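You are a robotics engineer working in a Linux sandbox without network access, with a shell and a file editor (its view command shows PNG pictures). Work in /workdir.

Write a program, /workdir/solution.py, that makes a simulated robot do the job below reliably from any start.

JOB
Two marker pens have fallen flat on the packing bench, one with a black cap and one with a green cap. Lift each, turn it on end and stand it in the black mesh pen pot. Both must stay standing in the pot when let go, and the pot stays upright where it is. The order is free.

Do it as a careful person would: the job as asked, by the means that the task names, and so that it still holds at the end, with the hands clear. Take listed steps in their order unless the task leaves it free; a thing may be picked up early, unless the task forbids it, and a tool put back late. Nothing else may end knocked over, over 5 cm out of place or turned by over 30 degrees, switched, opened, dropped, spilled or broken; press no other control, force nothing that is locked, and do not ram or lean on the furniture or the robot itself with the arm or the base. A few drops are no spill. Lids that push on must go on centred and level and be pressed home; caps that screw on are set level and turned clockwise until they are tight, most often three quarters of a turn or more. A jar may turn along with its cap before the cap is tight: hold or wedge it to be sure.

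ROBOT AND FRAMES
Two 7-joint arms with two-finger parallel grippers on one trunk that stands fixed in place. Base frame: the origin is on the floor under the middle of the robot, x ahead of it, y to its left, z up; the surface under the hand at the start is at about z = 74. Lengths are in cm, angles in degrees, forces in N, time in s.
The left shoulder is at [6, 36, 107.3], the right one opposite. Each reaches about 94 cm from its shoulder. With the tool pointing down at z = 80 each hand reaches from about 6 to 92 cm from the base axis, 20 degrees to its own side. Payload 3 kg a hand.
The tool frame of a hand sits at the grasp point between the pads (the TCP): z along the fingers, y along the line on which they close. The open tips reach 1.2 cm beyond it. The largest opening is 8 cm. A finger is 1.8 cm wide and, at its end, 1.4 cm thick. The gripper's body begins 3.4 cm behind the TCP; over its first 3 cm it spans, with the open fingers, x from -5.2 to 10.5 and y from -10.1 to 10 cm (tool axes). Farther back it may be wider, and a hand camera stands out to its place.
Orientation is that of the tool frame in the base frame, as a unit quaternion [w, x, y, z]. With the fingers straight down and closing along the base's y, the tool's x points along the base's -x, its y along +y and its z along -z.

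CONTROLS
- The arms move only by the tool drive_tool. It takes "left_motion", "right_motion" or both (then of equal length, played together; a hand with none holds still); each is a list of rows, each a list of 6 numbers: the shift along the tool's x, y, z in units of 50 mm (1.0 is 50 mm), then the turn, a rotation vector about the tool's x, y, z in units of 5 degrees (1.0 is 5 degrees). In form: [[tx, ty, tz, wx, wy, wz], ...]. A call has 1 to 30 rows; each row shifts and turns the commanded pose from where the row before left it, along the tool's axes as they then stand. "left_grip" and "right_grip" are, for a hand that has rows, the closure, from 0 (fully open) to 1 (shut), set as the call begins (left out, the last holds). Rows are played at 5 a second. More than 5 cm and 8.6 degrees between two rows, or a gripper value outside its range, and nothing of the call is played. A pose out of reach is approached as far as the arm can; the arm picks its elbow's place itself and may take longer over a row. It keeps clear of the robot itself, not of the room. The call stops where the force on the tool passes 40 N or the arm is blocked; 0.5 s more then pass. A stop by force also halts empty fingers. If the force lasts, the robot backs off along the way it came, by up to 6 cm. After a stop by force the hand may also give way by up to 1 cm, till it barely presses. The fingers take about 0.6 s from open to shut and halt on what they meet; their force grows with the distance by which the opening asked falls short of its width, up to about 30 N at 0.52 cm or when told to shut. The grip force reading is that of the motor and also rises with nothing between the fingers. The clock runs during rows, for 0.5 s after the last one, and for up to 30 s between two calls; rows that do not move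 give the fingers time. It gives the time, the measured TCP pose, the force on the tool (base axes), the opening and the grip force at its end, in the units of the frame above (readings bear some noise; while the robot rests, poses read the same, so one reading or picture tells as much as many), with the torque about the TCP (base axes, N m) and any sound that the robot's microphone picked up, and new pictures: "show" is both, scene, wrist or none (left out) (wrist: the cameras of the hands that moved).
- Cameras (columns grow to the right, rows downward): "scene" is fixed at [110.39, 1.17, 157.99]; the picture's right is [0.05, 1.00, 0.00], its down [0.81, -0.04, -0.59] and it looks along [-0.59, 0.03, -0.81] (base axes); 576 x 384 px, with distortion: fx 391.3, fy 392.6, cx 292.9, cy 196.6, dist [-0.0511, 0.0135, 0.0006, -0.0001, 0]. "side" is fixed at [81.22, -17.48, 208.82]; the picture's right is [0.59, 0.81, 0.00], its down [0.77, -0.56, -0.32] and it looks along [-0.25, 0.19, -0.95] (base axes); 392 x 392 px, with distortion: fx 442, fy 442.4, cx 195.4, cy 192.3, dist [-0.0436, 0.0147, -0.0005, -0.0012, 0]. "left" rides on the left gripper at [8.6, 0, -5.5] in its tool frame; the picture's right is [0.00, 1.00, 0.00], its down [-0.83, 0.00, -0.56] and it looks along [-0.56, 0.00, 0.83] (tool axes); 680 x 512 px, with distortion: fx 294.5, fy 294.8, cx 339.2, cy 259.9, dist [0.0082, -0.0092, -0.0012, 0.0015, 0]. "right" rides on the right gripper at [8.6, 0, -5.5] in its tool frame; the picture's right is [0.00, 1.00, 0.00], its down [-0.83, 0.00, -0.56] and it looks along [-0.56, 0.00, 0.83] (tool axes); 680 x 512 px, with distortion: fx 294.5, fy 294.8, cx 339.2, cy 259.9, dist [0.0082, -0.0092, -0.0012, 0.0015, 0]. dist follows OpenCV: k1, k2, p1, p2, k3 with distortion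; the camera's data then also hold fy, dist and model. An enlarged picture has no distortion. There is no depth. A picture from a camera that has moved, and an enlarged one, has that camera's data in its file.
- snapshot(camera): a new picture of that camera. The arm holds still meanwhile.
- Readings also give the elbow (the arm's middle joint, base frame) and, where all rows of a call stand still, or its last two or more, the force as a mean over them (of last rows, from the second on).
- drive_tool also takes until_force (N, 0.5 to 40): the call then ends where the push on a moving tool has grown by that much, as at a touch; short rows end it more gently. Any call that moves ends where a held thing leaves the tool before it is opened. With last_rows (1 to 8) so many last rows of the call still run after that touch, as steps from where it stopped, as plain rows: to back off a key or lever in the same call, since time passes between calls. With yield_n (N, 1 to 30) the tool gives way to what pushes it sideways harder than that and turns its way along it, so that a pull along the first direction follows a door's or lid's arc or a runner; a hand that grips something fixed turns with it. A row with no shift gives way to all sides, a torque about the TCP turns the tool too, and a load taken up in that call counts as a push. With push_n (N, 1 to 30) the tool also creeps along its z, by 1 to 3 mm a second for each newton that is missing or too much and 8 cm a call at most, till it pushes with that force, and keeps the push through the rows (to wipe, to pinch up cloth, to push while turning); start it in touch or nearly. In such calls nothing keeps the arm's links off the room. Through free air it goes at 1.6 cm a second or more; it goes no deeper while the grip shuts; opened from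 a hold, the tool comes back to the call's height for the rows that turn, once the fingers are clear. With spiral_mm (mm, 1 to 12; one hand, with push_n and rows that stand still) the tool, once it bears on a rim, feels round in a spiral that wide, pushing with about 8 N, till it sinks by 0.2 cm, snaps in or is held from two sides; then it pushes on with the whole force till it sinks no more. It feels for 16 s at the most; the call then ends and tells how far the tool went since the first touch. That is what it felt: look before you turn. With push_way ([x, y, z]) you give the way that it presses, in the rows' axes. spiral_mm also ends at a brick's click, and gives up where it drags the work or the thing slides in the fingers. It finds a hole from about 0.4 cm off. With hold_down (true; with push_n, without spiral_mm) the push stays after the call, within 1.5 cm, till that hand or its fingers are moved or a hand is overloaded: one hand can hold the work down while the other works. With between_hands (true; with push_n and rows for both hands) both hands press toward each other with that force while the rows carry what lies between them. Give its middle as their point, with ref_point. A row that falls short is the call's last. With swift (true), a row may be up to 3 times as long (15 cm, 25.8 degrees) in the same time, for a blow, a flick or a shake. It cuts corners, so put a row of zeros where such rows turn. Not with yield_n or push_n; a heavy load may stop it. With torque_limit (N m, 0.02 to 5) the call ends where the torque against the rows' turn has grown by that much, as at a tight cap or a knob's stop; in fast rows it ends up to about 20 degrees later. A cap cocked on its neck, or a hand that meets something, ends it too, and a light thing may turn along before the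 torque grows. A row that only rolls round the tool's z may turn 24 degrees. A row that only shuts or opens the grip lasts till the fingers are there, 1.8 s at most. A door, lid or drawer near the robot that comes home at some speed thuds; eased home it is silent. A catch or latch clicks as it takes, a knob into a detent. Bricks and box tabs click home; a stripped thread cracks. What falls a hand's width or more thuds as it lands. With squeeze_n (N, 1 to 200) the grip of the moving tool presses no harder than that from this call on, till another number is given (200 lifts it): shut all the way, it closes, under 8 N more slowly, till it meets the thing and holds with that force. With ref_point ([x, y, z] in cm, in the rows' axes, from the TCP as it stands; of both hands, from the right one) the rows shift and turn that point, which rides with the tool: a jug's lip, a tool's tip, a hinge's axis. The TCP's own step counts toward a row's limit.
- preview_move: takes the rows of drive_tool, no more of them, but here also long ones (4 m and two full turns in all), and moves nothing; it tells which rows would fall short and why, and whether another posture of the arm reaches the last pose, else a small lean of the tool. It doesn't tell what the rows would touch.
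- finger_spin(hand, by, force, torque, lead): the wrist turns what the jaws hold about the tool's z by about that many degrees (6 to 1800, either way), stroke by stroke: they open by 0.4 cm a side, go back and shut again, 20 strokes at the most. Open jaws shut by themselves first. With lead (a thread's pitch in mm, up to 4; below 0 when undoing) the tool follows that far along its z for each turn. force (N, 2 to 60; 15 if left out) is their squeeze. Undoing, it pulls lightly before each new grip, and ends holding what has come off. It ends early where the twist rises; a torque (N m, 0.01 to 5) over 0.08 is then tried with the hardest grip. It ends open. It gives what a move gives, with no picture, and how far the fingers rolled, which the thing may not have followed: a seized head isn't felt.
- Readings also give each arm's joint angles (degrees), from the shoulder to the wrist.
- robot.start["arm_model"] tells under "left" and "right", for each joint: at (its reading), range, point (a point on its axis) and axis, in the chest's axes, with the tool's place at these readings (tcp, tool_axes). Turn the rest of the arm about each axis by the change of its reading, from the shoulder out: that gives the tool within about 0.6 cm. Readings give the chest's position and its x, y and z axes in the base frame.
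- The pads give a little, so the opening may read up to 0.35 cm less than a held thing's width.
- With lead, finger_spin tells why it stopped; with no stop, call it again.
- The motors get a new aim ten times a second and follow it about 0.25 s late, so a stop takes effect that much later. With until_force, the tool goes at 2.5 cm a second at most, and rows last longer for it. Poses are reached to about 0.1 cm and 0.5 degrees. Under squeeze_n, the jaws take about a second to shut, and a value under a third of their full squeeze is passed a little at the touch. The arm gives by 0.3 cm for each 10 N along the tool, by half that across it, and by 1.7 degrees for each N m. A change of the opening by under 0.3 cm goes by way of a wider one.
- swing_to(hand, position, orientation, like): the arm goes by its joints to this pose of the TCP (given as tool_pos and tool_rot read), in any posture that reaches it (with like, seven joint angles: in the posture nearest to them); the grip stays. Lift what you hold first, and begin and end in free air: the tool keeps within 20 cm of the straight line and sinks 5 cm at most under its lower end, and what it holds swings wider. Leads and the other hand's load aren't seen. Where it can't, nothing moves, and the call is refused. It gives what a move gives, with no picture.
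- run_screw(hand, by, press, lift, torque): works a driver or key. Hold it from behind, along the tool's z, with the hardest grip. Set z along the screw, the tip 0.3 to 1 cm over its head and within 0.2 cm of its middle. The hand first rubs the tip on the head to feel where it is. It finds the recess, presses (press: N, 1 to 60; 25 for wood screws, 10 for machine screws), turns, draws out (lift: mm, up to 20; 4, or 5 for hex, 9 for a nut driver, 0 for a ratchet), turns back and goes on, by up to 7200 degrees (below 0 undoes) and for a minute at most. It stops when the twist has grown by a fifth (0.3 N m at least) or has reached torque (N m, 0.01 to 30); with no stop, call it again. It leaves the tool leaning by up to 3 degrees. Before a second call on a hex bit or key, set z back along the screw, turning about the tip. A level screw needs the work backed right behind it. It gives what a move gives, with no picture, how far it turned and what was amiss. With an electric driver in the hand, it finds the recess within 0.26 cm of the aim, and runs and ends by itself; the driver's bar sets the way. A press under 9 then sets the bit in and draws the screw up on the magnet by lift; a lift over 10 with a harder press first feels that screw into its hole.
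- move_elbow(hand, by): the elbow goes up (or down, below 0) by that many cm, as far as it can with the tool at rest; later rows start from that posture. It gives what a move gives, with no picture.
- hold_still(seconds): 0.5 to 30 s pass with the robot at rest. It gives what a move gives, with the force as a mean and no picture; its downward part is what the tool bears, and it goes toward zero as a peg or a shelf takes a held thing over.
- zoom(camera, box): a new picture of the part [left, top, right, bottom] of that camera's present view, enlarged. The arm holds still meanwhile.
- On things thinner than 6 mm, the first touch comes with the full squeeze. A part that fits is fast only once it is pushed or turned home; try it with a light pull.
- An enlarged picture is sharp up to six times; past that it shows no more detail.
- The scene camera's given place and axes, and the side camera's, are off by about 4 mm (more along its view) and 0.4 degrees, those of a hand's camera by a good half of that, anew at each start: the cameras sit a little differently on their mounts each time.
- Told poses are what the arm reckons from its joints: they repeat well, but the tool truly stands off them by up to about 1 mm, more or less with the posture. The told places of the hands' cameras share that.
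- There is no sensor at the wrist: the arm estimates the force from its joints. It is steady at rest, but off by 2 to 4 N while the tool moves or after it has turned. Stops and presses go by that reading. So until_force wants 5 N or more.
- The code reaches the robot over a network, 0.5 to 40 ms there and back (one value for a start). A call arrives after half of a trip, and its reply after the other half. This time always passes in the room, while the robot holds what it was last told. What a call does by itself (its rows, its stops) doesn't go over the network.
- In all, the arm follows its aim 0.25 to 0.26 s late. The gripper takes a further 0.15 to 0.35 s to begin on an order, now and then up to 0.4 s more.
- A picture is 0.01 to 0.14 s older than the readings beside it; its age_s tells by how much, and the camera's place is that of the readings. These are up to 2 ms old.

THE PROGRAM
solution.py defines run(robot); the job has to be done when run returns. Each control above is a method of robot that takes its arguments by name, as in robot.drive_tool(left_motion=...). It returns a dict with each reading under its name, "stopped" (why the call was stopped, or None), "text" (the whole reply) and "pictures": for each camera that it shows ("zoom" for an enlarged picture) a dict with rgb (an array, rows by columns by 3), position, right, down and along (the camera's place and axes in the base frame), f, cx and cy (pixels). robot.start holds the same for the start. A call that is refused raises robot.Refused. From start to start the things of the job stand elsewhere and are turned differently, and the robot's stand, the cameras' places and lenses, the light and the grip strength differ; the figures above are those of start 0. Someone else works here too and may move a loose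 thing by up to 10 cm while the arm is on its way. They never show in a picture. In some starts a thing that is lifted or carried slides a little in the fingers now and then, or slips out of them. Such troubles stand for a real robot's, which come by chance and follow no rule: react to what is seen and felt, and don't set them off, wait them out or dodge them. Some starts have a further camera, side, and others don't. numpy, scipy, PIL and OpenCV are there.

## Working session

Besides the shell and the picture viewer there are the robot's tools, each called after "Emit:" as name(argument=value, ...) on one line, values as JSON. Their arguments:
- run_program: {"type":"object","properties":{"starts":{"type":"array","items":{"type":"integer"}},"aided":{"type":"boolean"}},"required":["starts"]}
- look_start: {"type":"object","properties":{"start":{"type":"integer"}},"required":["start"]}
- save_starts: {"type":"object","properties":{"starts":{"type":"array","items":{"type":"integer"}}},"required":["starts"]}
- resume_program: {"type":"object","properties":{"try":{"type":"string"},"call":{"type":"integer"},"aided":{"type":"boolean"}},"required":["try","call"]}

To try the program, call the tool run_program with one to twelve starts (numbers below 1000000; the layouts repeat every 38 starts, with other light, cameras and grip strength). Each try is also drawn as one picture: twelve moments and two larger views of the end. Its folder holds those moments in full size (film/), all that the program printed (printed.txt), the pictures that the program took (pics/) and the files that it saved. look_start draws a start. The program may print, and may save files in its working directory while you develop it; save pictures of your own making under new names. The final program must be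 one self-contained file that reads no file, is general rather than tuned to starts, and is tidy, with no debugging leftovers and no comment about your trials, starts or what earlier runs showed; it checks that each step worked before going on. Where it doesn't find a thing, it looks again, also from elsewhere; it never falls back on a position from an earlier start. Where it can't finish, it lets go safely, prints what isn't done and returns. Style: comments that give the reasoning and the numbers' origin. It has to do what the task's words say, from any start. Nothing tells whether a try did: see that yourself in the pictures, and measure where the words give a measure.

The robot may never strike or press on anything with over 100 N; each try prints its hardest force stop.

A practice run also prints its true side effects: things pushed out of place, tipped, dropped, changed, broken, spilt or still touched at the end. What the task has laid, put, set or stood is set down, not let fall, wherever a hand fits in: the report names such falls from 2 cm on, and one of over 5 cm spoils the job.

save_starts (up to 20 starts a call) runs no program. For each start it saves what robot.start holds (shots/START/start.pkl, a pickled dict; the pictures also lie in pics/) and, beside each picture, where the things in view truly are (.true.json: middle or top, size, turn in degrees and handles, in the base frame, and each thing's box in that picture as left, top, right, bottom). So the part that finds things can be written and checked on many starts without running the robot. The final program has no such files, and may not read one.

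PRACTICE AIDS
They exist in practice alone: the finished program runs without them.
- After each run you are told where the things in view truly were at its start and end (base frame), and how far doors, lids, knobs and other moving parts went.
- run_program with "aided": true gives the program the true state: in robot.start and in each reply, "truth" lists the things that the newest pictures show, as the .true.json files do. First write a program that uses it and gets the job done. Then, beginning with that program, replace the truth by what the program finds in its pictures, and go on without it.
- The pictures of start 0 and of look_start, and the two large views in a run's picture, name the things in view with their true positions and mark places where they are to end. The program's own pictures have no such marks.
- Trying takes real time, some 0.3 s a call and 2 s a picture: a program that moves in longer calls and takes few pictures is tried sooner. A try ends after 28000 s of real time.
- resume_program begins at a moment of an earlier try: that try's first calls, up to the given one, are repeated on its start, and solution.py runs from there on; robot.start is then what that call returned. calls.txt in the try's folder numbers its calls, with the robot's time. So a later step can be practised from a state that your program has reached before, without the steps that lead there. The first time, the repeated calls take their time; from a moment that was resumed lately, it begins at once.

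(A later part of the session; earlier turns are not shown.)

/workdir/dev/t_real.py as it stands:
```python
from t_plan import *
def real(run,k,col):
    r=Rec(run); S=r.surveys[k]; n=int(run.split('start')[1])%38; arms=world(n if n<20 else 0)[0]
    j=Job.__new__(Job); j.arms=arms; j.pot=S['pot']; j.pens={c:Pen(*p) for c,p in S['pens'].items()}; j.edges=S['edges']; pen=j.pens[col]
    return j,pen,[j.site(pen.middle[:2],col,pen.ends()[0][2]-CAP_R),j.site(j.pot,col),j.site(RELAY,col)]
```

```bash
cd /workdir && cat dev/src/*.py > solution.py && python -c "import solution" && wc -l solution.py && cd dev && time python t_push.py 2>&1 | tail -8
```

```text
1412 solution.py
Counter({'ok1': 23, 'none': 16, 'ok2': 2})
real	2m52.844s
user	5m25.354s
sys	0m1.709s
```

```bash
cd /workdir && sed -n 1,420p solution.py
```

```text
"""Stand two fallen marker pens in the mesh pen pot.

A pen is gripped near one end with the hand leaning back from it. Tipping the
hand through a right angle then turns the pen on end, with the fingers high
enough on it to set it on the pot's floor, and with both pen and pot in view of
the hand's camera. A pen that no arm can take straight to the pot in that way
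is first laid down in a better place, and one that no grip reaches is first
slid into the open. Every step is checked by sight; after a miss or a drop the
pen is looked for afresh.

Things are found by projecting their known shapes into the pictures and scoring
the match. Moves are chosen by cost: about 1 for each thing that makes a move
awkward, and infinite for one that rules it out.

Lengths are in cm and angles in degrees, in the base frame unless said otherwise.
"""
from collections import namedtuple
from contextlib import suppress
from copy import copy
from functools import cache, partial
from itertools import chain, pairwise, product

import cv2
import numpy as np
from scipy.spatial import cKDTree
from scipy.spatial.transform import Rotation

# ---------------------------------------------------------------- the things

BENCH = 74.0                    # height of the bench top, as given

# The markers' and the pot's sizes, measured in enlarged pictures. Places on a
# pen count from its middle towards the cap.
PEN_HALF = 6.75
PLUG_END = -5.95                # a short coloured plug, then the white barrel
CAP_START = 1.9
BARREL_R, CAP_R, CAP_TIP_R = 0.84, 0.9, 0.67
POT_R, POT_INNER_R = 4.0, 3.7
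POT_FLOOR, POT_RIM = BENCH + 0.4, BENCH + 9.8
RIM_BAND = 0.6                  # height of the solid band round the mouth

COLOURS = ("green", "black")
UP = np.array([0.0, 0.0, 1.0])


# ------------------------------------------------------------------ geometry

def norm(v):
    return np.sqrt(np.einsum("...i,...i", v, v))


def unit(v):
    return v / np.maximum(norm(v), 1e-9)[..., None]


def wrap(angle):
    return (angle + 180.0) % 360.0 - 180.0


def heading(yaw, rise=0.0):
    """Unit vector(s) at a compass angle, raised by an angle from the level."""
    yaw, rise = np.broadcast_arrays(np.radians(yaw), np.radians(rise))
    return np.stack([np.cos(yaw) * np.cos(rise), np.sin(yaw) * np.cos(rise), np.sin(rise)], -1)


def bearing(v):
    return np.degrees(np.arctan2(v[..., 1], v[..., 0]))


def grid(*axes):
    """Every combination of the given values, one to a row."""
    return np.stack(np.meshgrid(*axes, indexing="ij"), -1).reshape(-1, len(axes)).astype(float)


def at_height(v, z):
    """Points or poses with another z."""
    return np.concatenate([v[..., :2], z + 0 * v[..., :1], v[..., 3:]], -1)


def shifted(pose, by):
    """Pose(s) moved without turning."""
    return pose + np.concatenate([by, 0 * by], -1)


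# A pose is [x, y, z, yaw, pitch, roll]. With all angles zero the fingers point
# down and the camera looks ahead; pitch swings the fingers towards the yaw's
# heading. The yaw is not wrapped, so it also tells how the wrist is wound.
FINGERS_DOWN = np.diag([-1.0, 1.0, -1.0])


def axes_of(pose):
    angles = np.asarray(pose)[..., 3:] * [1, -1, 1]
    return Rotation.from_euler("ZYX", angles, degrees=True).as_matrix() @ FINGERS_DOWN


def pose_of(position, axes, near_yaw):
    yaw, pitch, roll = Rotation.from_matrix(axes @ FINGERS_DOWN).as_euler("ZYX", degrees=True)
    return np.r_[position, near_yaw + wrap(yaw - near_yaw), -pitch, roll]


def placed(points, poses):
    """Points in tool axes, put into the base frame at one pose or at each of many."""
    return points @ axes_of(poses).mT + poses[..., None, :3]


class Pen(namedtuple("Pen", "middle axis")):
    """Where a pen is; the axis points to the cap."""

    def at(self, along):
        return self.middle + np.multiply.outer(along, self.axis)

    def shaft(self):
        """Points half a centimetre apart down the pen's middle line."""
        return self.at(np.linspace(-PEN_HALF, PEN_HALF, 28))

    def ends(self):
        """The lower end and the upper end."""
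        return sorted(self.at([-PEN_HALF, PEN_HALF]), key=lambda end: end[2])

    def skin(self, margin=0.0):
        """Points over the pen's surface, or over a sleeve round it."""
        across = np.linalg.svd(self.axis[None])[2][1:]
        ring = (CAP_R + margin) * heading(np.arange(0, 360, 30))[:, :2] @ across
        return (self.at(np.linspace(-1, 1, 28) * (PEN_HALF + margin))[:, None] + ring).reshape(-1, 3)

    def in_tool(self, pose):
        axes = axes_of(pose)
        return Pen((self.middle - pose[:3]) @ axes, self.axis @ axes)

    def in_base(self, pose):
        axes = axes_of(pose)
        return Pen(pose[:3] + axes @ self.middle, axes @ self.axis)


def pot_skin(centre, margin=0.0):
    """Points round the pot's rim and foot, or round a sleeve over it."""
    ring = np.r_[centre, 0] + (POT_INNER_R + margin) * heading(np.arange(0, 360, 5))
    return np.r_[ring + (POT_RIM + margin / 2) * UP, ring + BENCH * UP]


# ------------------------------------------------------------------ pictures

class View:
    """A picture with its camera; what it shows is read off at points in space."""

    def __init__(self, picture):
        self.position = np.array(picture["position"], float)
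        self.axes = np.array([picture["right"], picture["down"], picture["along"]], float)
        self.focal = picture["f"], picture.get("fy", picture["f"])
        self.centre = picture["cx"], picture["cy"]
        self.distortion = [float(k) for k in picture.get("dist", np.zeros(5))]
        self.rgb = np.asarray(picture["rgb"], np.float32) / 255
        self.open = np.ones(self.rgb.shape[:2], np.float32)     # 0 where something known hides the rest
        self._maps = {}

    def altered(self, **parts):
        view = copy(self)
        vars(view).update(parts, _maps={})
        return view

    def without(self, *solids):
        """This view with all left out that the convex hulls of some sets of points cover."""
        mask = self.open.copy()
        for solid in solids:
            if np.all((solid - self.position) @ self.axes[2] > 0):
                cv2.fillConvexPoly(mask, cv2.convexHull(self.project(solid).round().astype(np.int32)), 0)
        return self.altered(open=mask)

    def through_mesh(self):
        """This view without thin dark lines: the pot's wires are some 2 pixels wide, a pen's plug 7."""
        return self.altered(rgb=cv2.morphologyEx(self.rgb, cv2.MORPH_CLOSE,
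                                                 cv2.getStructuringElement(cv2.MORPH_ELLIPSE, (5, 5))))

    def grey(self, blur):
        """Red and blue alone, which make the green cap as dark as the black one."""
        return cv2.GaussianBlur((self.rgb[..., 0] + self.rgb[..., 2]) / 2, (0, 0), blur)

    def project(self, points):
        local = ((points - self.position).reshape(-1, 3) @ self.axes.T).astype(np.float32)
        depth = np.maximum(local[:, 2], 1e-3)
        # Clipping keeps the lens polynomial from folding far points back into the picture.
        x, y = np.clip(local[:, 0] / depth, -1.5, 1.5), np.clip(local[:, 1] / depth, -1.5, 1.5)
        k1, k2, p1, p2, k3 = self.distortion
        r2 = x * x + y * y
        stretch = 1 + r2 * (k1 + r2 * (k2 + r2 * k3)) + 2 * (p1 * y + p2 * x)
        pixels = np.stack([(x * stretch + p2 * r2) * self.focal[0] + self.centre[0],
                           (y * stretch + p1 * r2) * self.focal[1] + self.centre[1]], -1)
        return pixels.astype(np.float32).reshape(*np.shape(points)[:-1], 2)

    def on_level(self, points, z):
        """Where the lines of sight through the points reach a height."""
        rays = points - self.position
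        return self.position + rays * ((z - self.position[2]) / rays[:, 2])[:, None]

    @staticmethod
    def sample(image, pixels):
        """The image's channels at pixels of any shape; zero outside the picture."""
        count, width = pixels.size // 2, 4096       # OpenCV takes at most 32767 rows or columns
        padded = np.zeros(((count // width + 1) * width, 2), np.float32)
        padded[:count] = pixels.reshape(-1, 2)
        values = cv2.remap(image, padded.reshape(-1, width, 2), None, cv2.INTER_LINEAR)
        return values.reshape(len(padded), -1)[:count].reshape(*pixels.shape[:-1], values.size // len(padded))

    def tones(self, points):
        """Lightness and greenness at the points, and whether each is in sight."""
        if "tones" not in self._maps:
            # Logarithms turn shade and colour cast into offsets, which drop out of differences.
            light = np.log(self.grey(0.6) + 0.04)
            green = np.log(cv2.GaussianBlur(self.rgb[..., 1], (0, 0), 0.6) + 0.04) - light
            self._maps["tones"] = np.dstack([light, green, self.open])
        light, green, seen = np.moveaxis(self.sample(self._maps["tones"], self.project(points)), -1, 0)
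        return light, green, seen > 0.99

    def edges(self, points, tangents, outwards, blur):
        """How steeply the picture brightens outwards across an outline, less
        its slope along the outline, so that grain and mesh count for nothing."""
        if blur not in self._maps:
            gain = self.open * (blur + 1) / (self.grey(3 * blur + 3) + 0.1)
            self._maps[blur] = np.dstack(np.gradient(self.grey(blur))[::-1]) * gain[..., None]
        pixels = self.project(points)
        along = unit(self.project(points + 0.05 * tangents) - pixels)
        across = along[..., ::-1] * np.float32([1, -1])
        across *= np.sign(((self.project(points + 0.05 * outwards) - pixels) * across).sum(-1, keepdims=True))
        slope = self.sample(self._maps[blur], pixels)
        rise = (slope * across).sum(-1)
        return np.sign(rise) * np.maximum(np.abs(rise) - np.abs((slope * along).sum(-1)), 0)


def mean_where(values, seen):
    return (values * seen).sum(-1) / np.maximum(seen.sum(-1), 1e-6)


def climb(score, start, spread, rounds=8, count=160):
    """Cross-entropy search: draw around the best so far, keep the best eighth, repeat."""
    random = np.random.default_rng(0)
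    best, shape = np.array(start, float), np.diag(np.square(spread))
    for _ in range(rounds):
        guesses = np.r_[[best], random.multivariate_normal(best, shape, count)]
        elite = guesses[np.argsort(-score(guesses))[:count // 8]]
        shape = 0.1 * shape + 0.9 * (elite - best).T @ (elite - best) / len(elite)
        best = np.average(elite, axis=0, weights=np.arange(len(elite), 0, -1) ** 2)
    return best


def edge_points(views, middle, known):
    """Places in space of the sharp edges round a point, by stereo between
    views of one hand's camera. Each edge in the last view gets the height at
    which the other views show the same edge. Known solids are left out."""
    cell, level = 0.12, BENCH + 5       # about one pixel, on a plane half as high as the things
    ticks = np.arange(-25, 25, cell)    # half a pen, the hand, and some to spare
    plan = (grid(ticks, ticks, [0]) + at_height(middle, level)).reshape(len(ticks), len(ticks), 3)
    slopes = []
    for view in views:
        light, _, seen = view.tones(plan)
        seen = cv2.erode(seen.astype(np.float32), np.ones((11, 11)))
        slopes.append(np.dstack(np.gradient(cv2.GaussianBlur(light, (0, 0), 1.0))) * seen[..., None])

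    def local(a, b):
        return cv2.blur(a[..., 0] * b[..., 0] + a[..., 1] * b[..., 1], (7, 7))

    own = slopes[-1]
    own_energy = local(own, own)
    heights = BENCH + np.arange(-1.2, 15.0, 0.3)
    matches = np.zeros((len(heights), *own_energy.shape), np.float32)
    for match, z in zip(matches, heights):
        for view, slope in zip(views[:-1], slopes[:-1]):
            # Between level planes, parallax is a shift and a scale, which two cells fix.
            cells = (view.on_level(views[-1].on_level(plan[0, :2], z), level) - plan[0, 0]) / cell
            scale = cells[1, 1] - cells[0, 1]
            other = cv2.warpAffine(slope, np.array([[scale, 0, cells[0, 1]], [0, scale, cells[0, 0]]]), match.shape,
                                   flags=cv2.INTER_LINEAR | cv2.WARP_INVERSE_MAP)
            # Steel changes its brightness with the viewpoint, so a change of contrast counts only in part.
            energy = local(other, other)
            perfect = 0.7 * np.sqrt(np.abs(own_energy * energy)) + 0.3 * (own_energy + energy) / 2
            likeness = local(own, other) / (perfect + 1e-5)
            # A view in which the edge is hidden, or stands before something else, has no veto.
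            match += np.maximum(likeness, 0.3) / (len(views) - 1)
    steepness = norm(own)
    crest = steepness > np.maximum(0.6 * cv2.dilate(steepness, np.ones((7, 7))), 0.015)    # grain slopes less
    sharp = steepness > 1.25 * norm(cv2.GaussianBlur(own, (0, 0), 2.5))     # a shadow's edge is soft already
    keep = crest & sharp & (matches.max(0) > 0.68) & views[-1].without(*known).tones(plan)[2]
    points = views[-1].on_level(plan[keep], heights[matches.argmax(0)[keep]])
    # Stray matches stand alone, while a true edge has dozens of points to the centimetre.
    points = points[cKDTree(points).query_ball_point(points, 1.0, return_length=True) >= 20]
    return np.unique(np.round(points / 0.4), axis=0) * 0.4


# ------------------------------------------------------------- finding a pen

def pen_frame(view, middle, axis):
    """For pens seen from a camera: the way to the camera and the way across,
    both square to the axis, and the camera's distance from the axis."""
    to_eye = view.position - middle
    to_eye = to_eye - (to_eye * axis).sum(-1, keepdims=True) * axis
    facing = unit(to_eye)
    return facing, np.cross(axis, facing), np.maximum(norm(to_eye), 1.5)


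def in_frame(coefficients, *directions):
    """Points or vectors given by their parts along three directions, for each of many frames."""
    return coefficients @ np.stack(directions, 1)


# Spots on and round a pen as (along, across, towards the camera). Those on it
# keep off the middle line, where the print and the highlight are.
PEN_SPOTS = {
    "barrel": grid([-5.3, -3.8, -0.5, 1.1], [-0.35, 0.35], [0.75]),
    "cap": grid([2.4, 4.2, 6.0], [-0.35, 0.35], [0.75]),
    "plug": grid([-6.35], [-0.3, 0.3], [0.75]),
    "round": np.r_[grid([2.8, 5.6, -6.3], [-2.1, 2.1], [0]), [[8.2, 0, 0], [-8.2, 0, 0]]],
}


def pen_pattern(colour, view, middle, axis):
    """How well each of many pens matches the picture's tones, up to 1: a dark
    plug, a white barrel and a dark cap of the right colour, with room round them."""
    facing, across, _ = pen_frame(view, middle, axis)
    light, green, seen = {}, {}, {}
    for part, spots in PEN_SPOTS.items():
        light[part], green[part], seen[part] = view.tones(middle[:, None] + in_frame(spots, axis, across, facing))

    def share(part, difference, enough):
        return mean_where(np.clip(difference / enough, -1, 1), seen[part])

    white, ink = (mean_where(light[part], seen[part])[:, None] for part in ("barrel", "cap"))
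    # Against the barrel, a green cap is greener by about 0.7 and a black one by 0.
    tint = green["cap"] - mean_where(green["barrel"], seen["barrel"])[:, None] - 0.22
    tests = np.array([share("barrel", light["barrel"] - ink, 0.8),
                      share("cap", white - light["cap"], 0.8),
                      share("plug", white - light["plug"], 0.5) + 0.6 * ~seen["plug"].any(1),
                      share("cap", tint if colour == "green" else -tint, 0.12),
                      0.5 + 0.5 * share("round", np.abs(light["round"] - ink) - 0.3, 0.3)])
    return (tests.mean(0) + tests.min(0)) / 2 * (seen["cap"].any(1) & seen["barrel"].any(1))


def standing_pattern(colour, view, middle, axis):
    """The same for pens in the pot. Much of them may be hidden, but never the
    upper end, which must show as a patch of ink among lighter things."""
    tops = (middle + (PEN_HALF - 0.4) * axis * np.sign(axis[:, 2:]))[:, None]
    ring = heading(np.arange(0, 360, 30))[:, :2] @ view.axes[:2]
    light, green, seen = view.tones(tops + 0.45 * ring[::2])
    light_round, green_round = np.median(view.tones(tops + 1.25 * ring)[:2], axis=2, keepdims=True)
    tint = green - green_round
    ink = tint / 0.3 if colour == "green" else (light_round - light) / 0.6 * (tint < 0.2)
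    return 0.6 * (np.clip(ink, 0, 1) * seen).mean(1) ** 2 + 0.4 * np.maximum(pen_pattern(colour, view, middle, axis), 0)


def pen_outline(view, middle, axis, blur):
    """How sharply the picture shows each pen's flanks, colour changes and ends."""
    facing, across, distance = pen_frame(view, middle, axis)
    stations, hands = grid(np.linspace(-6.4, 5.4, 12), [-1, 1]).T
    radius = np.where(stations < CAP_START, BARREL_R, CAP_R)
    graze = radius / distance[:, None]      # from near by, the flanks seen lie short of the widest place
    outwards = in_frame(np.stack([0 * graze, hands * np.sqrt(1 - graze ** 2), graze], -1), axis, across, facing)
    points = middle[:, None] + stations[:, None] * axis[:, None] + radius[:, None] * outwards
    flanks = np.abs(view.edges(points, axis[:, None], outwards, blur))

    rings = []
    turns = np.radians([-45, -22, 0, 22, 45])[:, None]
    eye_along = ((view.position - middle) * axis).sum(-1)
    for station, radius, is_end in ((PLUG_END, BARREL_R, False), (CAP_START, BARREL_R, False),
                                    (-PEN_HALF, BARREL_R, True), (PEN_HALF, CAP_TIP_R, True)):
        # Where an end's face is in sight, its far half forms the outline.
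        half = np.where(is_end & (eye_along / station > 1), -1, 1)[:, None, None] * facing[:, None]
        points = (middle + station * axis)[:, None] + radius * (np.cos(turns) * half + np.sin(turns) * across[:, None])
        rise = view.edges(points, np.cos(turns) * across[:, None] - np.sin(turns) * half,
                          -np.sign(station) * axis[:, None], blur)
        rings.append(np.abs(rise) if is_end else np.maximum(rise, 0))
    # The root lets many fair edges outweigh a few strong ones.
    return np.sqrt(np.concatenate([flanks, *rings], 1)).mean(1)


def pen_score(view, middle, axis, pattern, blur):
    """About 1 for a pen in plain sight: half for its outline and half for its tones."""
    return pen_outline(view, middle, axis, blur) + 0.5 * pattern(view, middle, axis)


def fit_pen(views, pattern, pen, spread, blurs=(3.0, 1.0)):
    """Refine a pen's place; also returns its score. The spread is how far off it
    may be: along, across and upwards in cm, then sideways and upwards in degrees."""
    level = unit(np.cross(pen.axis, views[-1].position - pen.middle if abs(pen.axis[2]) > 0.5 else UP))
    frame = np.array([pen.axis, level, np.cross(level, pen.axis)])

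    def unpack(x):
        return pen.middle + x[:, :3] @ frame, unit(pen.axis + np.radians(x[:, 3:]) @ frame[1:])

    def score(x, blur):
        # The views that show the pen best count most; in others it may be hidden or end on.
        scores = np.sort([pen_score(view, *unpack(x), pattern, blur) for view in views], 0)
        return np.average(scores, axis=0, weights=np.arange(1, len(views) + 1) ** 2)

    best, spread = np.zeros(5), np.array(spread, float)
    for blur in blurs:
        best = climb(lambda x: score(x, blur), best, spread)
        spread = spread * 0.4
    middle, axis = unpack(best[None])
    return Pen(middle[0], axis[0]), score(best[None], blurs[-1])[0]


def pens_at(views, places, axes):
    """The middles and axes of the pens worth a closer look, of all whose cap
    begins at one of the places and points along one of the axes."""
    # Where white barrel meets dark cap there is a strong step in lightness.
    step = 0
    for view in views:
        light, _, seen = view.tones(places[:, None] + grid([-0.6, 0, 0.6], [-0.6, 0, 0.6]) @ view.axes[:2])
        step = step + (np.ptp(light, axis=1) > 0.6) * seen.all(1) - 0.4 * seen.all(1)
    places = places[step > 0]
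    # Three dark and three white spots down the pen weed out nearly all the rest.
    stations = np.array([-6.4, 2.7, 5.6, -5.0, -2.2, 0.8]) - CAP_START
    rough = np.zeros((len(axes), len(places)), np.float32)
    for view in views:
        skin = places + 0.7 * unit(view.position - places)
        for total, axis in zip(rough, axes):
            light, _, seen = view.tones(skin + stations[:, None, None] * axis)
            white = light[3:].min(0)
            total += np.clip(white - light[1:3].max(0), 0, 0.8) * (1 + np.clip(white - light[0], 0, 0.5)) * seen.all(0)
    rough *= places[:, 2] - CAP_START * axes[:, 2:] - PEN_HALF * np.abs(axes[:, 2:]) > BENCH - 0.3
    axis, place = np.unravel_index(np.argsort(-rough, None)[:20000], rough.shape)
    return places[place] - CAP_START * axes[axis], axes[axis]
```

```bash
cd /workdir && sed -n 420,900p solution.py
```

```text
    return places[place] - CAP_START * axes[axis], axes[axis]


def pens_in_pot(pot):
    """The middles and axes of all the ways in which a pen can stand in the pot."""
    spots = grid(np.arange(-3, 3.1, 0.5), np.arange(-3, 3.1, 0.5), [0])
    spots = spots[norm(spots) < POT_INNER_R - 0.5] + np.r_[pot, 0]
    foot, at_rim = np.repeat(spots + POT_FLOOR * UP, len(spots), 0), np.tile(spots + POT_RIM * UP, (len(spots), 1))
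    upwards = unit(at_rim - foot)
    middle = foot + PEN_HALF * upwards + CAP_R * norm(upwards[:, :2])[:, None] * UP     # it leans on its foot's edge
    return np.r_[middle, middle], np.r_[upwards, -upwards]


def search_pen(views, pattern, middle, axis, wanted):
    """The likeliest few of many pens, each unlike the others."""
    score = sum(np.maximum(pattern(view, middle, axis), 0) ** 3 for view in views)
    found = []
    while len(found) < wanted and np.any(score > 0.1):
        found.append(Pen(middle[score.argmax()], axis[score.argmax()]))
        score[norm(middle - found[-1].middle) + PEN_HALF * norm(axis - found[-1].axis) < 3] = 0
    return found


def directions(step):
    """Directions all round, about a step apart."""
    count = int(41253 / step ** 2)      # square degrees in a sphere, spread by the golden angle
    return heading(137.508 * np.arange(count), np.degrees(np.arcsin(np.linspace(-1, 1, count))))


CENTRED = 8.0                               # pictures of a place show well what is this near to it
LEVEL = heading(np.arange(0, 360, 7.5))
# Outline and tones must both agree for these scores. The bar is highest where
# most places are tried, and lower in the pot or in the one place that is expected.
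SURE_LOOSE, SURE_STANDING, SURE_EXPECTED = 0.75, 0.6, 0.6


def stands_in(pen, pot):
    """Whether a pen's foot is on the pot's floor and its top over the rim."""
    foot, top = pen.ends()
    return pot is not None and norm(foot[:2] - pot) < POT_INNER_R and foot[2] < POT_FLOOR + 2 and top[2] > POT_RIM


def can_be(pen, pot, others):
    """Whether a pen keeps out of the bench, the pot's wall and other pens, within the error of a fit."""
    shaft = pen.shaft()
    under_rim = shaft[shaft[:, 2] < POT_RIM - 0.5]
    in_wall = pot is not None and np.any(np.abs(norm(under_rim[:, :2] - pot) - POT_R) < 0.3)
    in_other = any(norm(shaft[:, None] - other.shaft()).min() < 1.0 for other in others)
    return shaft[:, 2].min() > BENCH - 0.4 and not in_wall and not in_other


def see_pen(views, colour, place, pot, others, anyhow):
    """The pen of a colour near a place, or None: flat on the bench or standing
    in the pot, or failing that, if asked, lying anyhow on anything."""
    def sightings(views, pattern, pens, sure):
        pattern = partial(pattern, colour)
        fits = [fit_pen(views, pattern, pen, [0.3, 0.4, 0.4, 3, 3]) for pen in search_pen(views, pattern, *pens, 3)]
        return [(score - sure, pen) for pen, score in fits if score > sure and can_be(pen, pot, others)]

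    def loose(heights, axes):
        ticks = np.arange(-16, 16, 0.6)     # well past the 10 cm by which a pen may be moved, in thirds of its width
        places = grid(ticks, ticks, heights) + np.r_[place, BENCH]
        return sightings(views, pen_pattern, pens_at(views, places, axes), SURE_LOOSE)

    found = loose([CAP_R], LEVEL)
    if pot is not None and norm(pot - place) < CENTRED:
        in_pot = sightings([view.through_mesh() for view in views], standing_pattern, pens_in_pot(pot), SURE_STANDING)
        found += [(margin, pen) for margin, pen in in_pot if stands_in(pen, pot)]
    if anyhow and not found:
        found = loose(np.arange(1, 11.2, 0.7), directions(9))
    if not found:
        return None
    pen = max(found, key=lambda sighting: sighting[0])[1]
    if pen.ends()[1][2] > BENCH + CAP_R + 0.8:
        return pen
    # It lies flat, and the bench's height is known better than the pictures tell it.
    return Pen(views[-1].on_level(pen.middle[None], BENCH + CAP_R)[0], heading(bearing(pen.axis)))


def fit_held_pen(view, pose, colour, held):
    """Where a pen sits in the fingers now (tool axes), and its score. It may have
    slid and swung between the pads; other shifts are mere errors of the grip."""
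    away = unit(held.middle - held.axis * (held.middle @ held.axis))

    def unpack(x):
        turn = Rotation.from_rotvec(x[:, 1:2] * [0, 1, 0], degrees=True)
        return turn.apply(held.at(x[:, 0]) + x[:, 2:] @ [away, [0, 1, 0]]), turn.apply(held.axis)

    def score(x, blur):
        middle, axis = unpack(x)
        seen = pen_score(view, placed(middle, pose), axis @ axes_of(pose).T, partial(pen_pattern, colour), blur)
        # One picture tells little of depth, so small swings and errors are favoured.
        return seen - 0.01 * np.sqrt(np.hypot(x[:, 1], 2)) - 0.2 * norm(x[:, 2:]) ** 2

    def refined(x):
        for blur, spread in ((5.0, 0.2), (1.5, 0.08)):
            x = climb(partial(score, blur=blur), x, spread * np.array([1, 12, 1, 1]))
        return x

    # The likeliest of all slides is refined for each of several ranges of swing.
    slides = np.arange(-3.6, 3.7, 0.3)
    ranges = (grid(slides, np.arange(*swings, 3), [0], [0]) for swings in pairwise([-90, -30, -6, 9, 33]))
    fits = np.array([refined(guesses[score(guesses, 5.0).argmax()]) for guesses in ranges])
    scores = score(fits, 1.5)
    return Pen(*(part[scores.argmax()] for part in unpack(fits))), scores.max()


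# ----------------------------------------------------------- finding the pot

SURE_POT = 0.27         # a clean edge scores about 0.5, so over half of the outline must show


def pot_pattern(view, centres):
    """How well a pot at each place matches the picture's tones, up to 1: a dark
    rim round a lighter mouth, over a dark floor, with lighter ground on both sides."""
    centres = np.c_[centres, np.zeros(len(centres))]
    near = unit((view.position - centres) * [1, 1, 0])

    def ring(radius, z, turns):
        """Lightness round the pot; turn 0 is nearest to the camera."""
        spots = radius * heading(turns) + z * UP
        return view.tones(centres[:, None] + in_frame(spots, near, np.cross(UP, near), UP + 0 * near))[::2]

    def darker(inner, outer, enough):
        seen = inner[1] & outer[1]
        return mean_where(np.clip((outer[0] - inner[0]) / enough, -1, 1), seen) * (seen.mean(1) > 0.4)

    far, front = np.linspace(80, 280, 11), np.linspace(-90, 90, 7)
    rim = ring(3.85, POT_RIM - 0.2, far)
    tests = np.array([darker(rim, ring(4.9, POT_RIM + 0.3, far), 0.6),
                      darker(rim, ring(2.7, POT_RIM - 0.7, far), 0.3),
                      darker(ring(3.0, POT_FLOOR, front), ring(5.2, BENCH, front), 0.6)])
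    return (tests.mean(0) + tests.min(0)) / 2


def pot_outline(view, centres, blur):
    """How sharply the picture shows the edges of the rim and the foot of a pot at each place."""
    centres = np.c_[centres, np.zeros(len(centres))]
    near = bearing(view.position - centres.mean(0))
    far, front = np.linspace(80, 280, 24), np.linspace(-70, 70, 12)
    rises = []
    for radius, z, turns, outwards in ((POT_R, POT_RIM - 0.1, far, 1),
                                       (POT_INNER_R, POT_RIM - RIM_BAND, far[3:-3:2], -1),
                                       (POT_INNER_R, POT_RIM - 0.1, front, -1),
                                       (POT_R, POT_RIM - RIM_BAND, front, 1),
                                       (POT_R - 0.1, BENCH + 0.1, front, 1)):
        spokes = heading(near + turns)
        points = centres[:, None] + radius * spokes + z * UP
        rises.append(view.edges(points, np.cross(UP, spokes), outwards * spokes, blur))
    return np.sqrt(np.maximum(np.concatenate(rises, 1), 0)).mean(1)


def fit_pot(views, centre, spread, blurs=(3.0, 1.0)):
    """Refine the pot's place; also returns how sharply the views show it there."""
    def score(centres, blur):
        return np.mean([pot_outline(view, centres, blur) for view in views], 0)

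    for blur in blurs:
        centre = climb(lambda x: score(x, blur), centre, [spread, spread], rounds=4, count=64)
        spread *= 0.4
    return centre, score(centre[None], blurs[-1])[0]


def search_pot(views, places, wanted):
    """The likeliest few of the places."""
    score = sum(np.maximum(pot_pattern(view, places), 0) ** 3 for view in views)
    found = []
    while len(found) < wanted and np.any(score > 0.05):
        found.append(places[score.argmax()])
        score[norm(places - found[-1]) < 5] = 0
    return found


# ------------------------------------------------------------ the hand's bulk

def box(low, high):
    """Points at most 1 cm apart over the faces of a box."""
    points = grid(*(np.linspace(a, b, int(np.ceil(b - a)) + 1) for a, b in zip(low, high)))
    return points[(np.isclose(points, low) | np.isclose(points, high)).any(1)]


# In tool axes, from the robot's description and from pictures of the hand.
PALM = box([-2.0, -10.2, -10.4], [2.0, 10.2, -3.4])
HAND = np.concatenate([
    PALM,
    box([-5.3, -1.6, -8.3], [-3.0, 1.6, -4.5]),                             # block on the palm's back
    box([-4.5, -4.5, -17.0], [4.5, 4.5, -11.0]),                            # wrist
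    box([-1.3] * 3, [1.3] * 3) @ Rotation.from_euler("y", 34, degrees=True).as_matrix() + [9.3, 0, -6.6],   # camera
    np.linspace([2.5, 0, -9.0], [8.0, 0, -6.7], 7),                         # its stalk
])
TIP_Z, TIP_HALF_WIDTH, TIP_THICKNESS = 1.2, 0.9, 1.4


def fingers(gap):
    """The two fingers: each a tip on a shank that bows outwards."""
    one = np.r_[box([-TIP_HALF_WIDTH, 0, -0.7], [TIP_HALF_WIDTH, TIP_THICKNESS, TIP_Z]),
                box([-1.0, 1.4, -3.4], [1.0, 2.7, -2.0])]
    one[:, 1] += gap / 2
    return one, one * [1, -1, 1]


def hand_view(picture, pose, gap, offset=np.zeros(3)):
    """A hand camera's picture, with its place corrected and the hand's own parts left out."""
    view = View(picture)
    view.position += axes_of(pose) @ offset
    palm_face = grid([-1.3, 1.3], [-10, 10], [-3.4, -5.0])      # its rounded edge hides less than PALM would
    return view.without(*(placed(part, pose) for part in (*fingers(gap), palm_face)))


# Edges of one dark finger pad that the hand's camera sees, with y from the pad's face.
PAD_EDGES = np.array([[[0.88, 0.1, 0.85], [0.88, 0.9, 0.85]], [[0.88, 0.97, 0.8], [0.88, 0.97, -0.63]],
                      [[0.88, 0.96, -0.63], [0.88, 0.2, -0.63]], [[0.88, 0.9, -0.63], [-0.88, 0.9, -0.63]],
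                      [[-0.88, 0.9, -0.63], [-0.88, 0, -0.63]], [[-0.88, 0, -0.63], [-0.88, 0, 0]]])


def camera_offset(picture, pose, gap):
    """How far the hand's camera sits off its told place (tool axes), from where it sees the open pads."""
    view = View(picture)
    edges = PAD_EDGES + [0, gap / 2, 0]
    first, last = placed(np.r_[edges, edges * [1, -1, 1]], pose).swapaxes(0, 1)
    points = np.concatenate(np.linspace(first, last, 7)[1:-1])
    tangents = np.tile(unit(last - first), (5, 1))

    def score(offsets, blur):
        rise = view.edges(points - offsets[:, None], tangents, np.cross(tangents, view.axes[2]), blur)
        return np.sqrt(np.abs(rise)).mean(1)

    ticks = np.linspace(-0.6, 0.6, 19)      # three times the mounting error that is given
    offsets = grid(ticks, ticks, 1.5 * ticks[::2]) @ view.axes
    return climb(lambda x: score(x, 1.0), offsets[score(offsets, 1.5).argmax()], [0.08] * 3) @ axes_of(pose)


# ------------------------------------------------------------------ the arms

SWING_Z = BENCH + 24        # a swing may sink by 5 cm and must still clear the pens in the pot
TOUCH_N = 8.0               # twice the error of the force reading
LET_GO_GAP = 3.0            # frees a pen with its clip, yet keeps the fingers narrower than the pot


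class Setback(Exception):
    """A step did not work; the job goes on from a fresh look."""


class Impasse(Exception):
    """There is no step to take for now."""


class Arm:
    """One arm: what it can reach, and moves that tell whether they arrived."""

    ROW_CM, ROW_DEG = 4.8, 8.4      # just inside a row's limits of 5 cm and 8.6 degrees
    MAX_GAP = 8.0
    STILL = [[0.0] * 6]

    def __init__(self, robot, name):
        self.robot, self.name = robot, name
        self.side = 1 if name == "left" else -1
        self.readings = robot.start
        model = robot.start["arm_model"][name]
        chest, chest_axes = np.array(robot.start["chest position"]), np.array(robot.start["chest axes"])
        self.rest, self.limits = np.array(model["at"]), np.array(model["range"])
        self.joint_points = chest + np.array(model["point"]) @ chest_axes
        self.joint_axes = unit(np.array(model["axis"]) @ chest_axes)
        self.shoulder = self.joint_points[0]
        self.rest_tcp, self.rest_axes = self.pose[:3], axes_of(self.pose)
        self.camera_offset = camera_offset(robot.start["pictures"][name], self.pose, self.gap)

    def reading(self, what):
        return np.array(self.readings[f"{self.name}_{what}"], float)

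    @property
    def gap(self):
        return float(self.reading("finger_gap"))

    @property
    def holds(self):
        """Whether the fingers press on something over half as thick as a pen."""
        return self.gap > 1.0 and self.reading("gripper_force") > 5

    @property
    def pose(self):
        q = self.reading("joint angles")
        wound = self.side * (q[6] + q[4] - q[2] - q[0])     # the four rolling joints add up to about the yaw
        axes = Rotation.from_quat(np.roll(self.reading("tool_rot"), -1)).as_matrix()
        return pose_of(self.reading("tool_pos"), axes, wound)

    def outward(self, point):
        """The compass angle of a point from the shoulder."""
        return bearing(point[..., :2] - self.shoulder[:2])

    def span(self, point):
        """The level distance of a point from the shoulder."""
        return norm(point[..., :2] - self.shoulder[:2])

    def wound(self, poses):
        """The poses with the yaws that keep the last joint nearest to the middle of its range."""
        middle = self.outward(poses) + self.side * self.limits[6].mean()
        return np.c_[poses[:, :3], middle + wrap(poses[:, 3] - middle), poses[:, 4:]]

    def view(self, reply):
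        return hand_view(reply["pictures"][self.name], self.pose, self.gap, self.camera_offset)

    def look(self):
        return self.view(self.robot.snapshot(camera=self.name))

    def forward(self, q):
        """TCP, tool axes, and each joint's point and axis, for rows of joint angles."""
        turn, shift = np.tile(np.eye(3), (len(q), 1, 1)), np.zeros((len(q), 3))
        points, axes = [], []
        for point, axis, angle in zip(self.joint_points, self.joint_axes, np.radians(q - self.rest).T):
            points.append(turn @ point + shift)
            axes.append(turn @ axis)
            turn = turn @ Rotation.from_rotvec(angle[:, None] * axis).as_matrix()
            shift = points[-1] - turn @ point
        return turn @ self.rest_tcp + shift, turn @ self.rest_axes, np.stack(points, 1), np.stack(axes, 1)

    def solve(self, poses):
        """Elbow-up joint angles for each pose, and the degrees to spare at the
        tightest joint (below 0: out of reach). Damped least squares."""
        poses = np.atleast_2d(poses)
        goal = axes_of(poses)
        low, high = self.limits.T.copy()
        low[3] = 30.0                       # the elbow is stretched straight at 27
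        low[2], high[2] = -75.0, 75.0       # rolled farther, the elbow sinks towards the bench
        outward = self.outward(poses)
        q = np.tile([0.0, 25.0, 0.0, 105.0, 0.0, 50.0, 0.0], (len(poses), 1))
        q[:, 0], q[:, 6] = -self.side * outward, self.side * (poses[:, 3] - outward)
        lever = 30.0                        # cm that weigh as much as a radian
        for step in range(30):
            q = np.clip(q, low, high)
            tcp, axes, points, joint_axes = self.forward(q)
            error = np.c_[(poses[:, :3] - tcp) / lever, Rotation.from_matrix(goal @ axes.mT).as_rotvec()]
            jacobian = np.concatenate([np.cross(joint_axes, tcp[:, None] - points) / lever, joint_axes], 2).mT
            # The spare freedom eases joints away from their stops; the last steps only converge.
            ease = np.maximum(low + 25 - q, 0) - np.maximum(q - high + 25, 0)
            ease = np.radians(ease)[..., None] * (0.3 if step < 22 else 0.0)
            gram = jacobian @ jacobian.mT + 0.003 * np.eye(6)
            change = np.degrees(ease + jacobian.mT @ np.linalg.solve(gram, error[..., None] - jacobian @ ease))[..., 0]
            q += change / np.maximum(np.abs(change).max(1, keepdims=True) / 20, 1)
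        spare = np.minimum(q - low, high - q).min(1)
        return q, np.where(norm(error) < 0.004, spare, -1.0)

    def strain(self, poses):
        """A cost for each pose that grows as a joint nears its stop; infinite out of reach."""
        spare = self.solve(poses)[1]
        return np.where(spare < 2, np.inf, np.maximum(15 - spare, 0) / 10)

    @staticmethod
    def between(start, goal, cm=ROW_CM, degrees=ROW_DEG):
        """Even steps from one pose (left out) to another."""
        fine = Rotation.from_matrix(axes_of(np.linspace(start, goal, 21)))
        turn = 20 * np.degrees((fine[1:] * fine[:-1].inv()).magnitude().max())
        steps = int(max(norm(goal[:3] - start[:3]) / cm, turn / degrees)) + 1
        return list(np.linspace(start, goal, steps + 1)[1:])

    def rows(self, waypoints, cm=ROW_CM, degrees=ROW_DEG):
        """drive_tool's rows (units of 5 cm and 5 degrees, in the tool's axes) through the waypoints."""
        path = [self.pose]
        for waypoint in waypoints:
            path += self.between(path[-1], waypoint, cm, degrees)
        path = np.array(path)
        axes = axes_of(path)
        shifts = np.einsum("nij,ni->nj", axes[:-1], np.diff(path[:, :3], axis=0))
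        turns = Rotation.from_matrix(axes[:-1].mT @ axes[1:]).as_rotvec(degrees=True)
        return (np.c_[shifts, turns] / 5).tolist()

    def can_follow(self, waypoints):
        """The robot's own word on reach and on meeting itself, from the present posture."""
        try:
            reply = self.robot.preview_move(**{f"{self.name}_motion": self.rows(waypoints, 40.0, 50.0)})
        except self.robot.Refused:
            return False
        return "fall short" not in reply["text"]

    def drive(self, rows, gap=None, **options):
        """Play rows; returns why they were stopped, or None."""
        if gap is not None:
            options[f"{self.name}_grip"] = float(np.clip(1 - gap / self.MAX_GAP, 0, 1))
        for first in range(0, len(rows), 30):
            try:
                self.readings = self.robot.drive_tool(**{f"{self.name}_motion": rows[first:first + 30]}, **options)
            except self.robot.Refused as refusal:
                return str(refusal)
            if self.readings["stopped"]:
                break
        return self.readings["stopped"]

    def is_at(self, pose, within):
        return norm(self.pose[:3] - pose[:3]) < within and norm(self.pose[3:] - pose[3:]) < 5 * within

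    def move(self, *waypoints, cm=ROW_CM, within=0.6, **options):
        """Go through the waypoints; a last still row lets the arm settle for a picture."""
        stopped = self.drive(self.rows(waypoints, cm) + self.STILL, **options)
        if not self.is_at(waypoints[-1], within):
            raise Setback(stopped.split(";")[0] if stopped else f"the {self.name} hand fell short")

    def set_gap(self, gap):
        self.drive(self.STILL, gap)

    def set_down(self, pose):
        """Lower what is held to a pose, or till it touches, and let go."""
        self.drive(self.rows([pose], cm=1.0), until_force=TOUCH_N)
        self.set_gap(LET_GO_GAP)

    def rise(self, z):
        """Straight up, as far as the arm goes."""
        if self.pose[2] < z - 1:
            self.drive(self.rows([at_height(self.pose, z)]))

    def swing(self, pose):
        """Take the empty hand to a high pose, in a fresh elbow-up posture."""
        self.rise(SWING_Z)
        orientation = np.roll(Rotation.from_matrix(axes_of(pose)).as_quat(), 1)
        try:
            self.readings = self.robot.swing_to(hand=self.name, position=pose[:3].tolist(),
                                                orientation=orientation.tolist(), like=self.solve(pose)[0][0].tolist())
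        except self.robot.Refused:
            self.drive(self.rows([pose]))

    def park(self):
        """Up and back beside the shoulder, out of the other arm's way."""
        pose = np.r_[self.shoulder[:2] + [34, 12 * self.side], BENCH + 30, 0, 0, 0]
        if not self.is_at(pose, 2.0):
            self.swing(pose)


# ------------------------------------------------------------------ planning

RELAY = np.array([59.0, 0.0])   # some 65 cm from either shoulder: both hands reach it at any tilt
AMPLE_ROOM = 1.5                # several times the error of what the hand's camera measures


class Site:
    """The obstacles round a free place on the bench. The hand comes from above,
    so all that is under a point of one counts as solid."""

    def __init__(self, place, edges, surfaces):
        edges = edges[norm(edges[:, :2] - place) < 30]
        # Stereo sees nothing of a plain top, so each edge is taken to have one behind it.
        behind = at_height(unit(edges[:, :2] - place), 0.0)
        tops = np.concatenate([*surfaces, *(edges + depth * behind for depth in (0, 1.5, 3, 4.5, 6))])
        columns = (tops[:, None] - np.arange(0, 16, 0.4)[:, None] * UP).reshape(-1, 3)
        self.tree = cKDTree(columns[columns[:, 2] > BENCH])

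    def room(self, points, poses):
        """How far points in tool axes keep from all obstacles, at each of the poses."""
        limit = AMPLE_ROOM + CAP_R
        return np.minimum(self.tree.query(placed(points, poses), distance_upper_bound=limit)[0].min(-1), limit)

    def hides(self, pen, eye):
        """Whether obstacles hide a good part of a pen from a camera."""
        return np.mean(self.tree.query(np.linspace(eye, pen.shaft(), 40))[0].min(0) < 0.5) > 0.15

    def peril(self, places):
        """A cost for a loose pen at each place: it may topple or roll by nearly its
        length, and end against an obstacle, off the bench's near edge or beyond reach."""
        nearest = self.tree.query(at_height(places, BENCH + 2.5))[0]
        return (np.maximum(12 - nearest, 0) + np.abs(places[:, 0] - RELAY[0])) / 8


def crowding(room):
    """A cost that grows as the room shrinks; infinite where things would touch."""
    return np.where(room < 0.25, np.inf, 3 * np.maximum(AMPLE_ROOM - room, 0) ** 2)


def grip_poses(middle, way, along, tilt):
    """Poses for gripping pens some way along from their middles, the hand
    tilted on in that same direction. The fingertips stop 0.2 cm short of the
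    pen's underside."""
    yaw, rise = bearing(way), np.degrees(np.arcsin(way[:, 2]))
    tips = TIP_Z * np.cos(np.radians(tilt)) + TIP_HALF_WIDTH * np.abs(np.sin(np.radians(tilt)))
    position = middle + (along * way.T + (tips + 0.2 - CAP_R) * heading(yaw, rise + 90).T).T
    return np.c_[position, yaw, rise - tilt, 0 * yaw]


# Gripped this far from its middle, a pen reaches the pot's floor with the
# fingertips just over the rim. More tilt would bring the block on the palm's
# back down to the bench; less would hang the camera lower beside the pot.
END_GRIP, END_TILT = 4.3, 42.0
```

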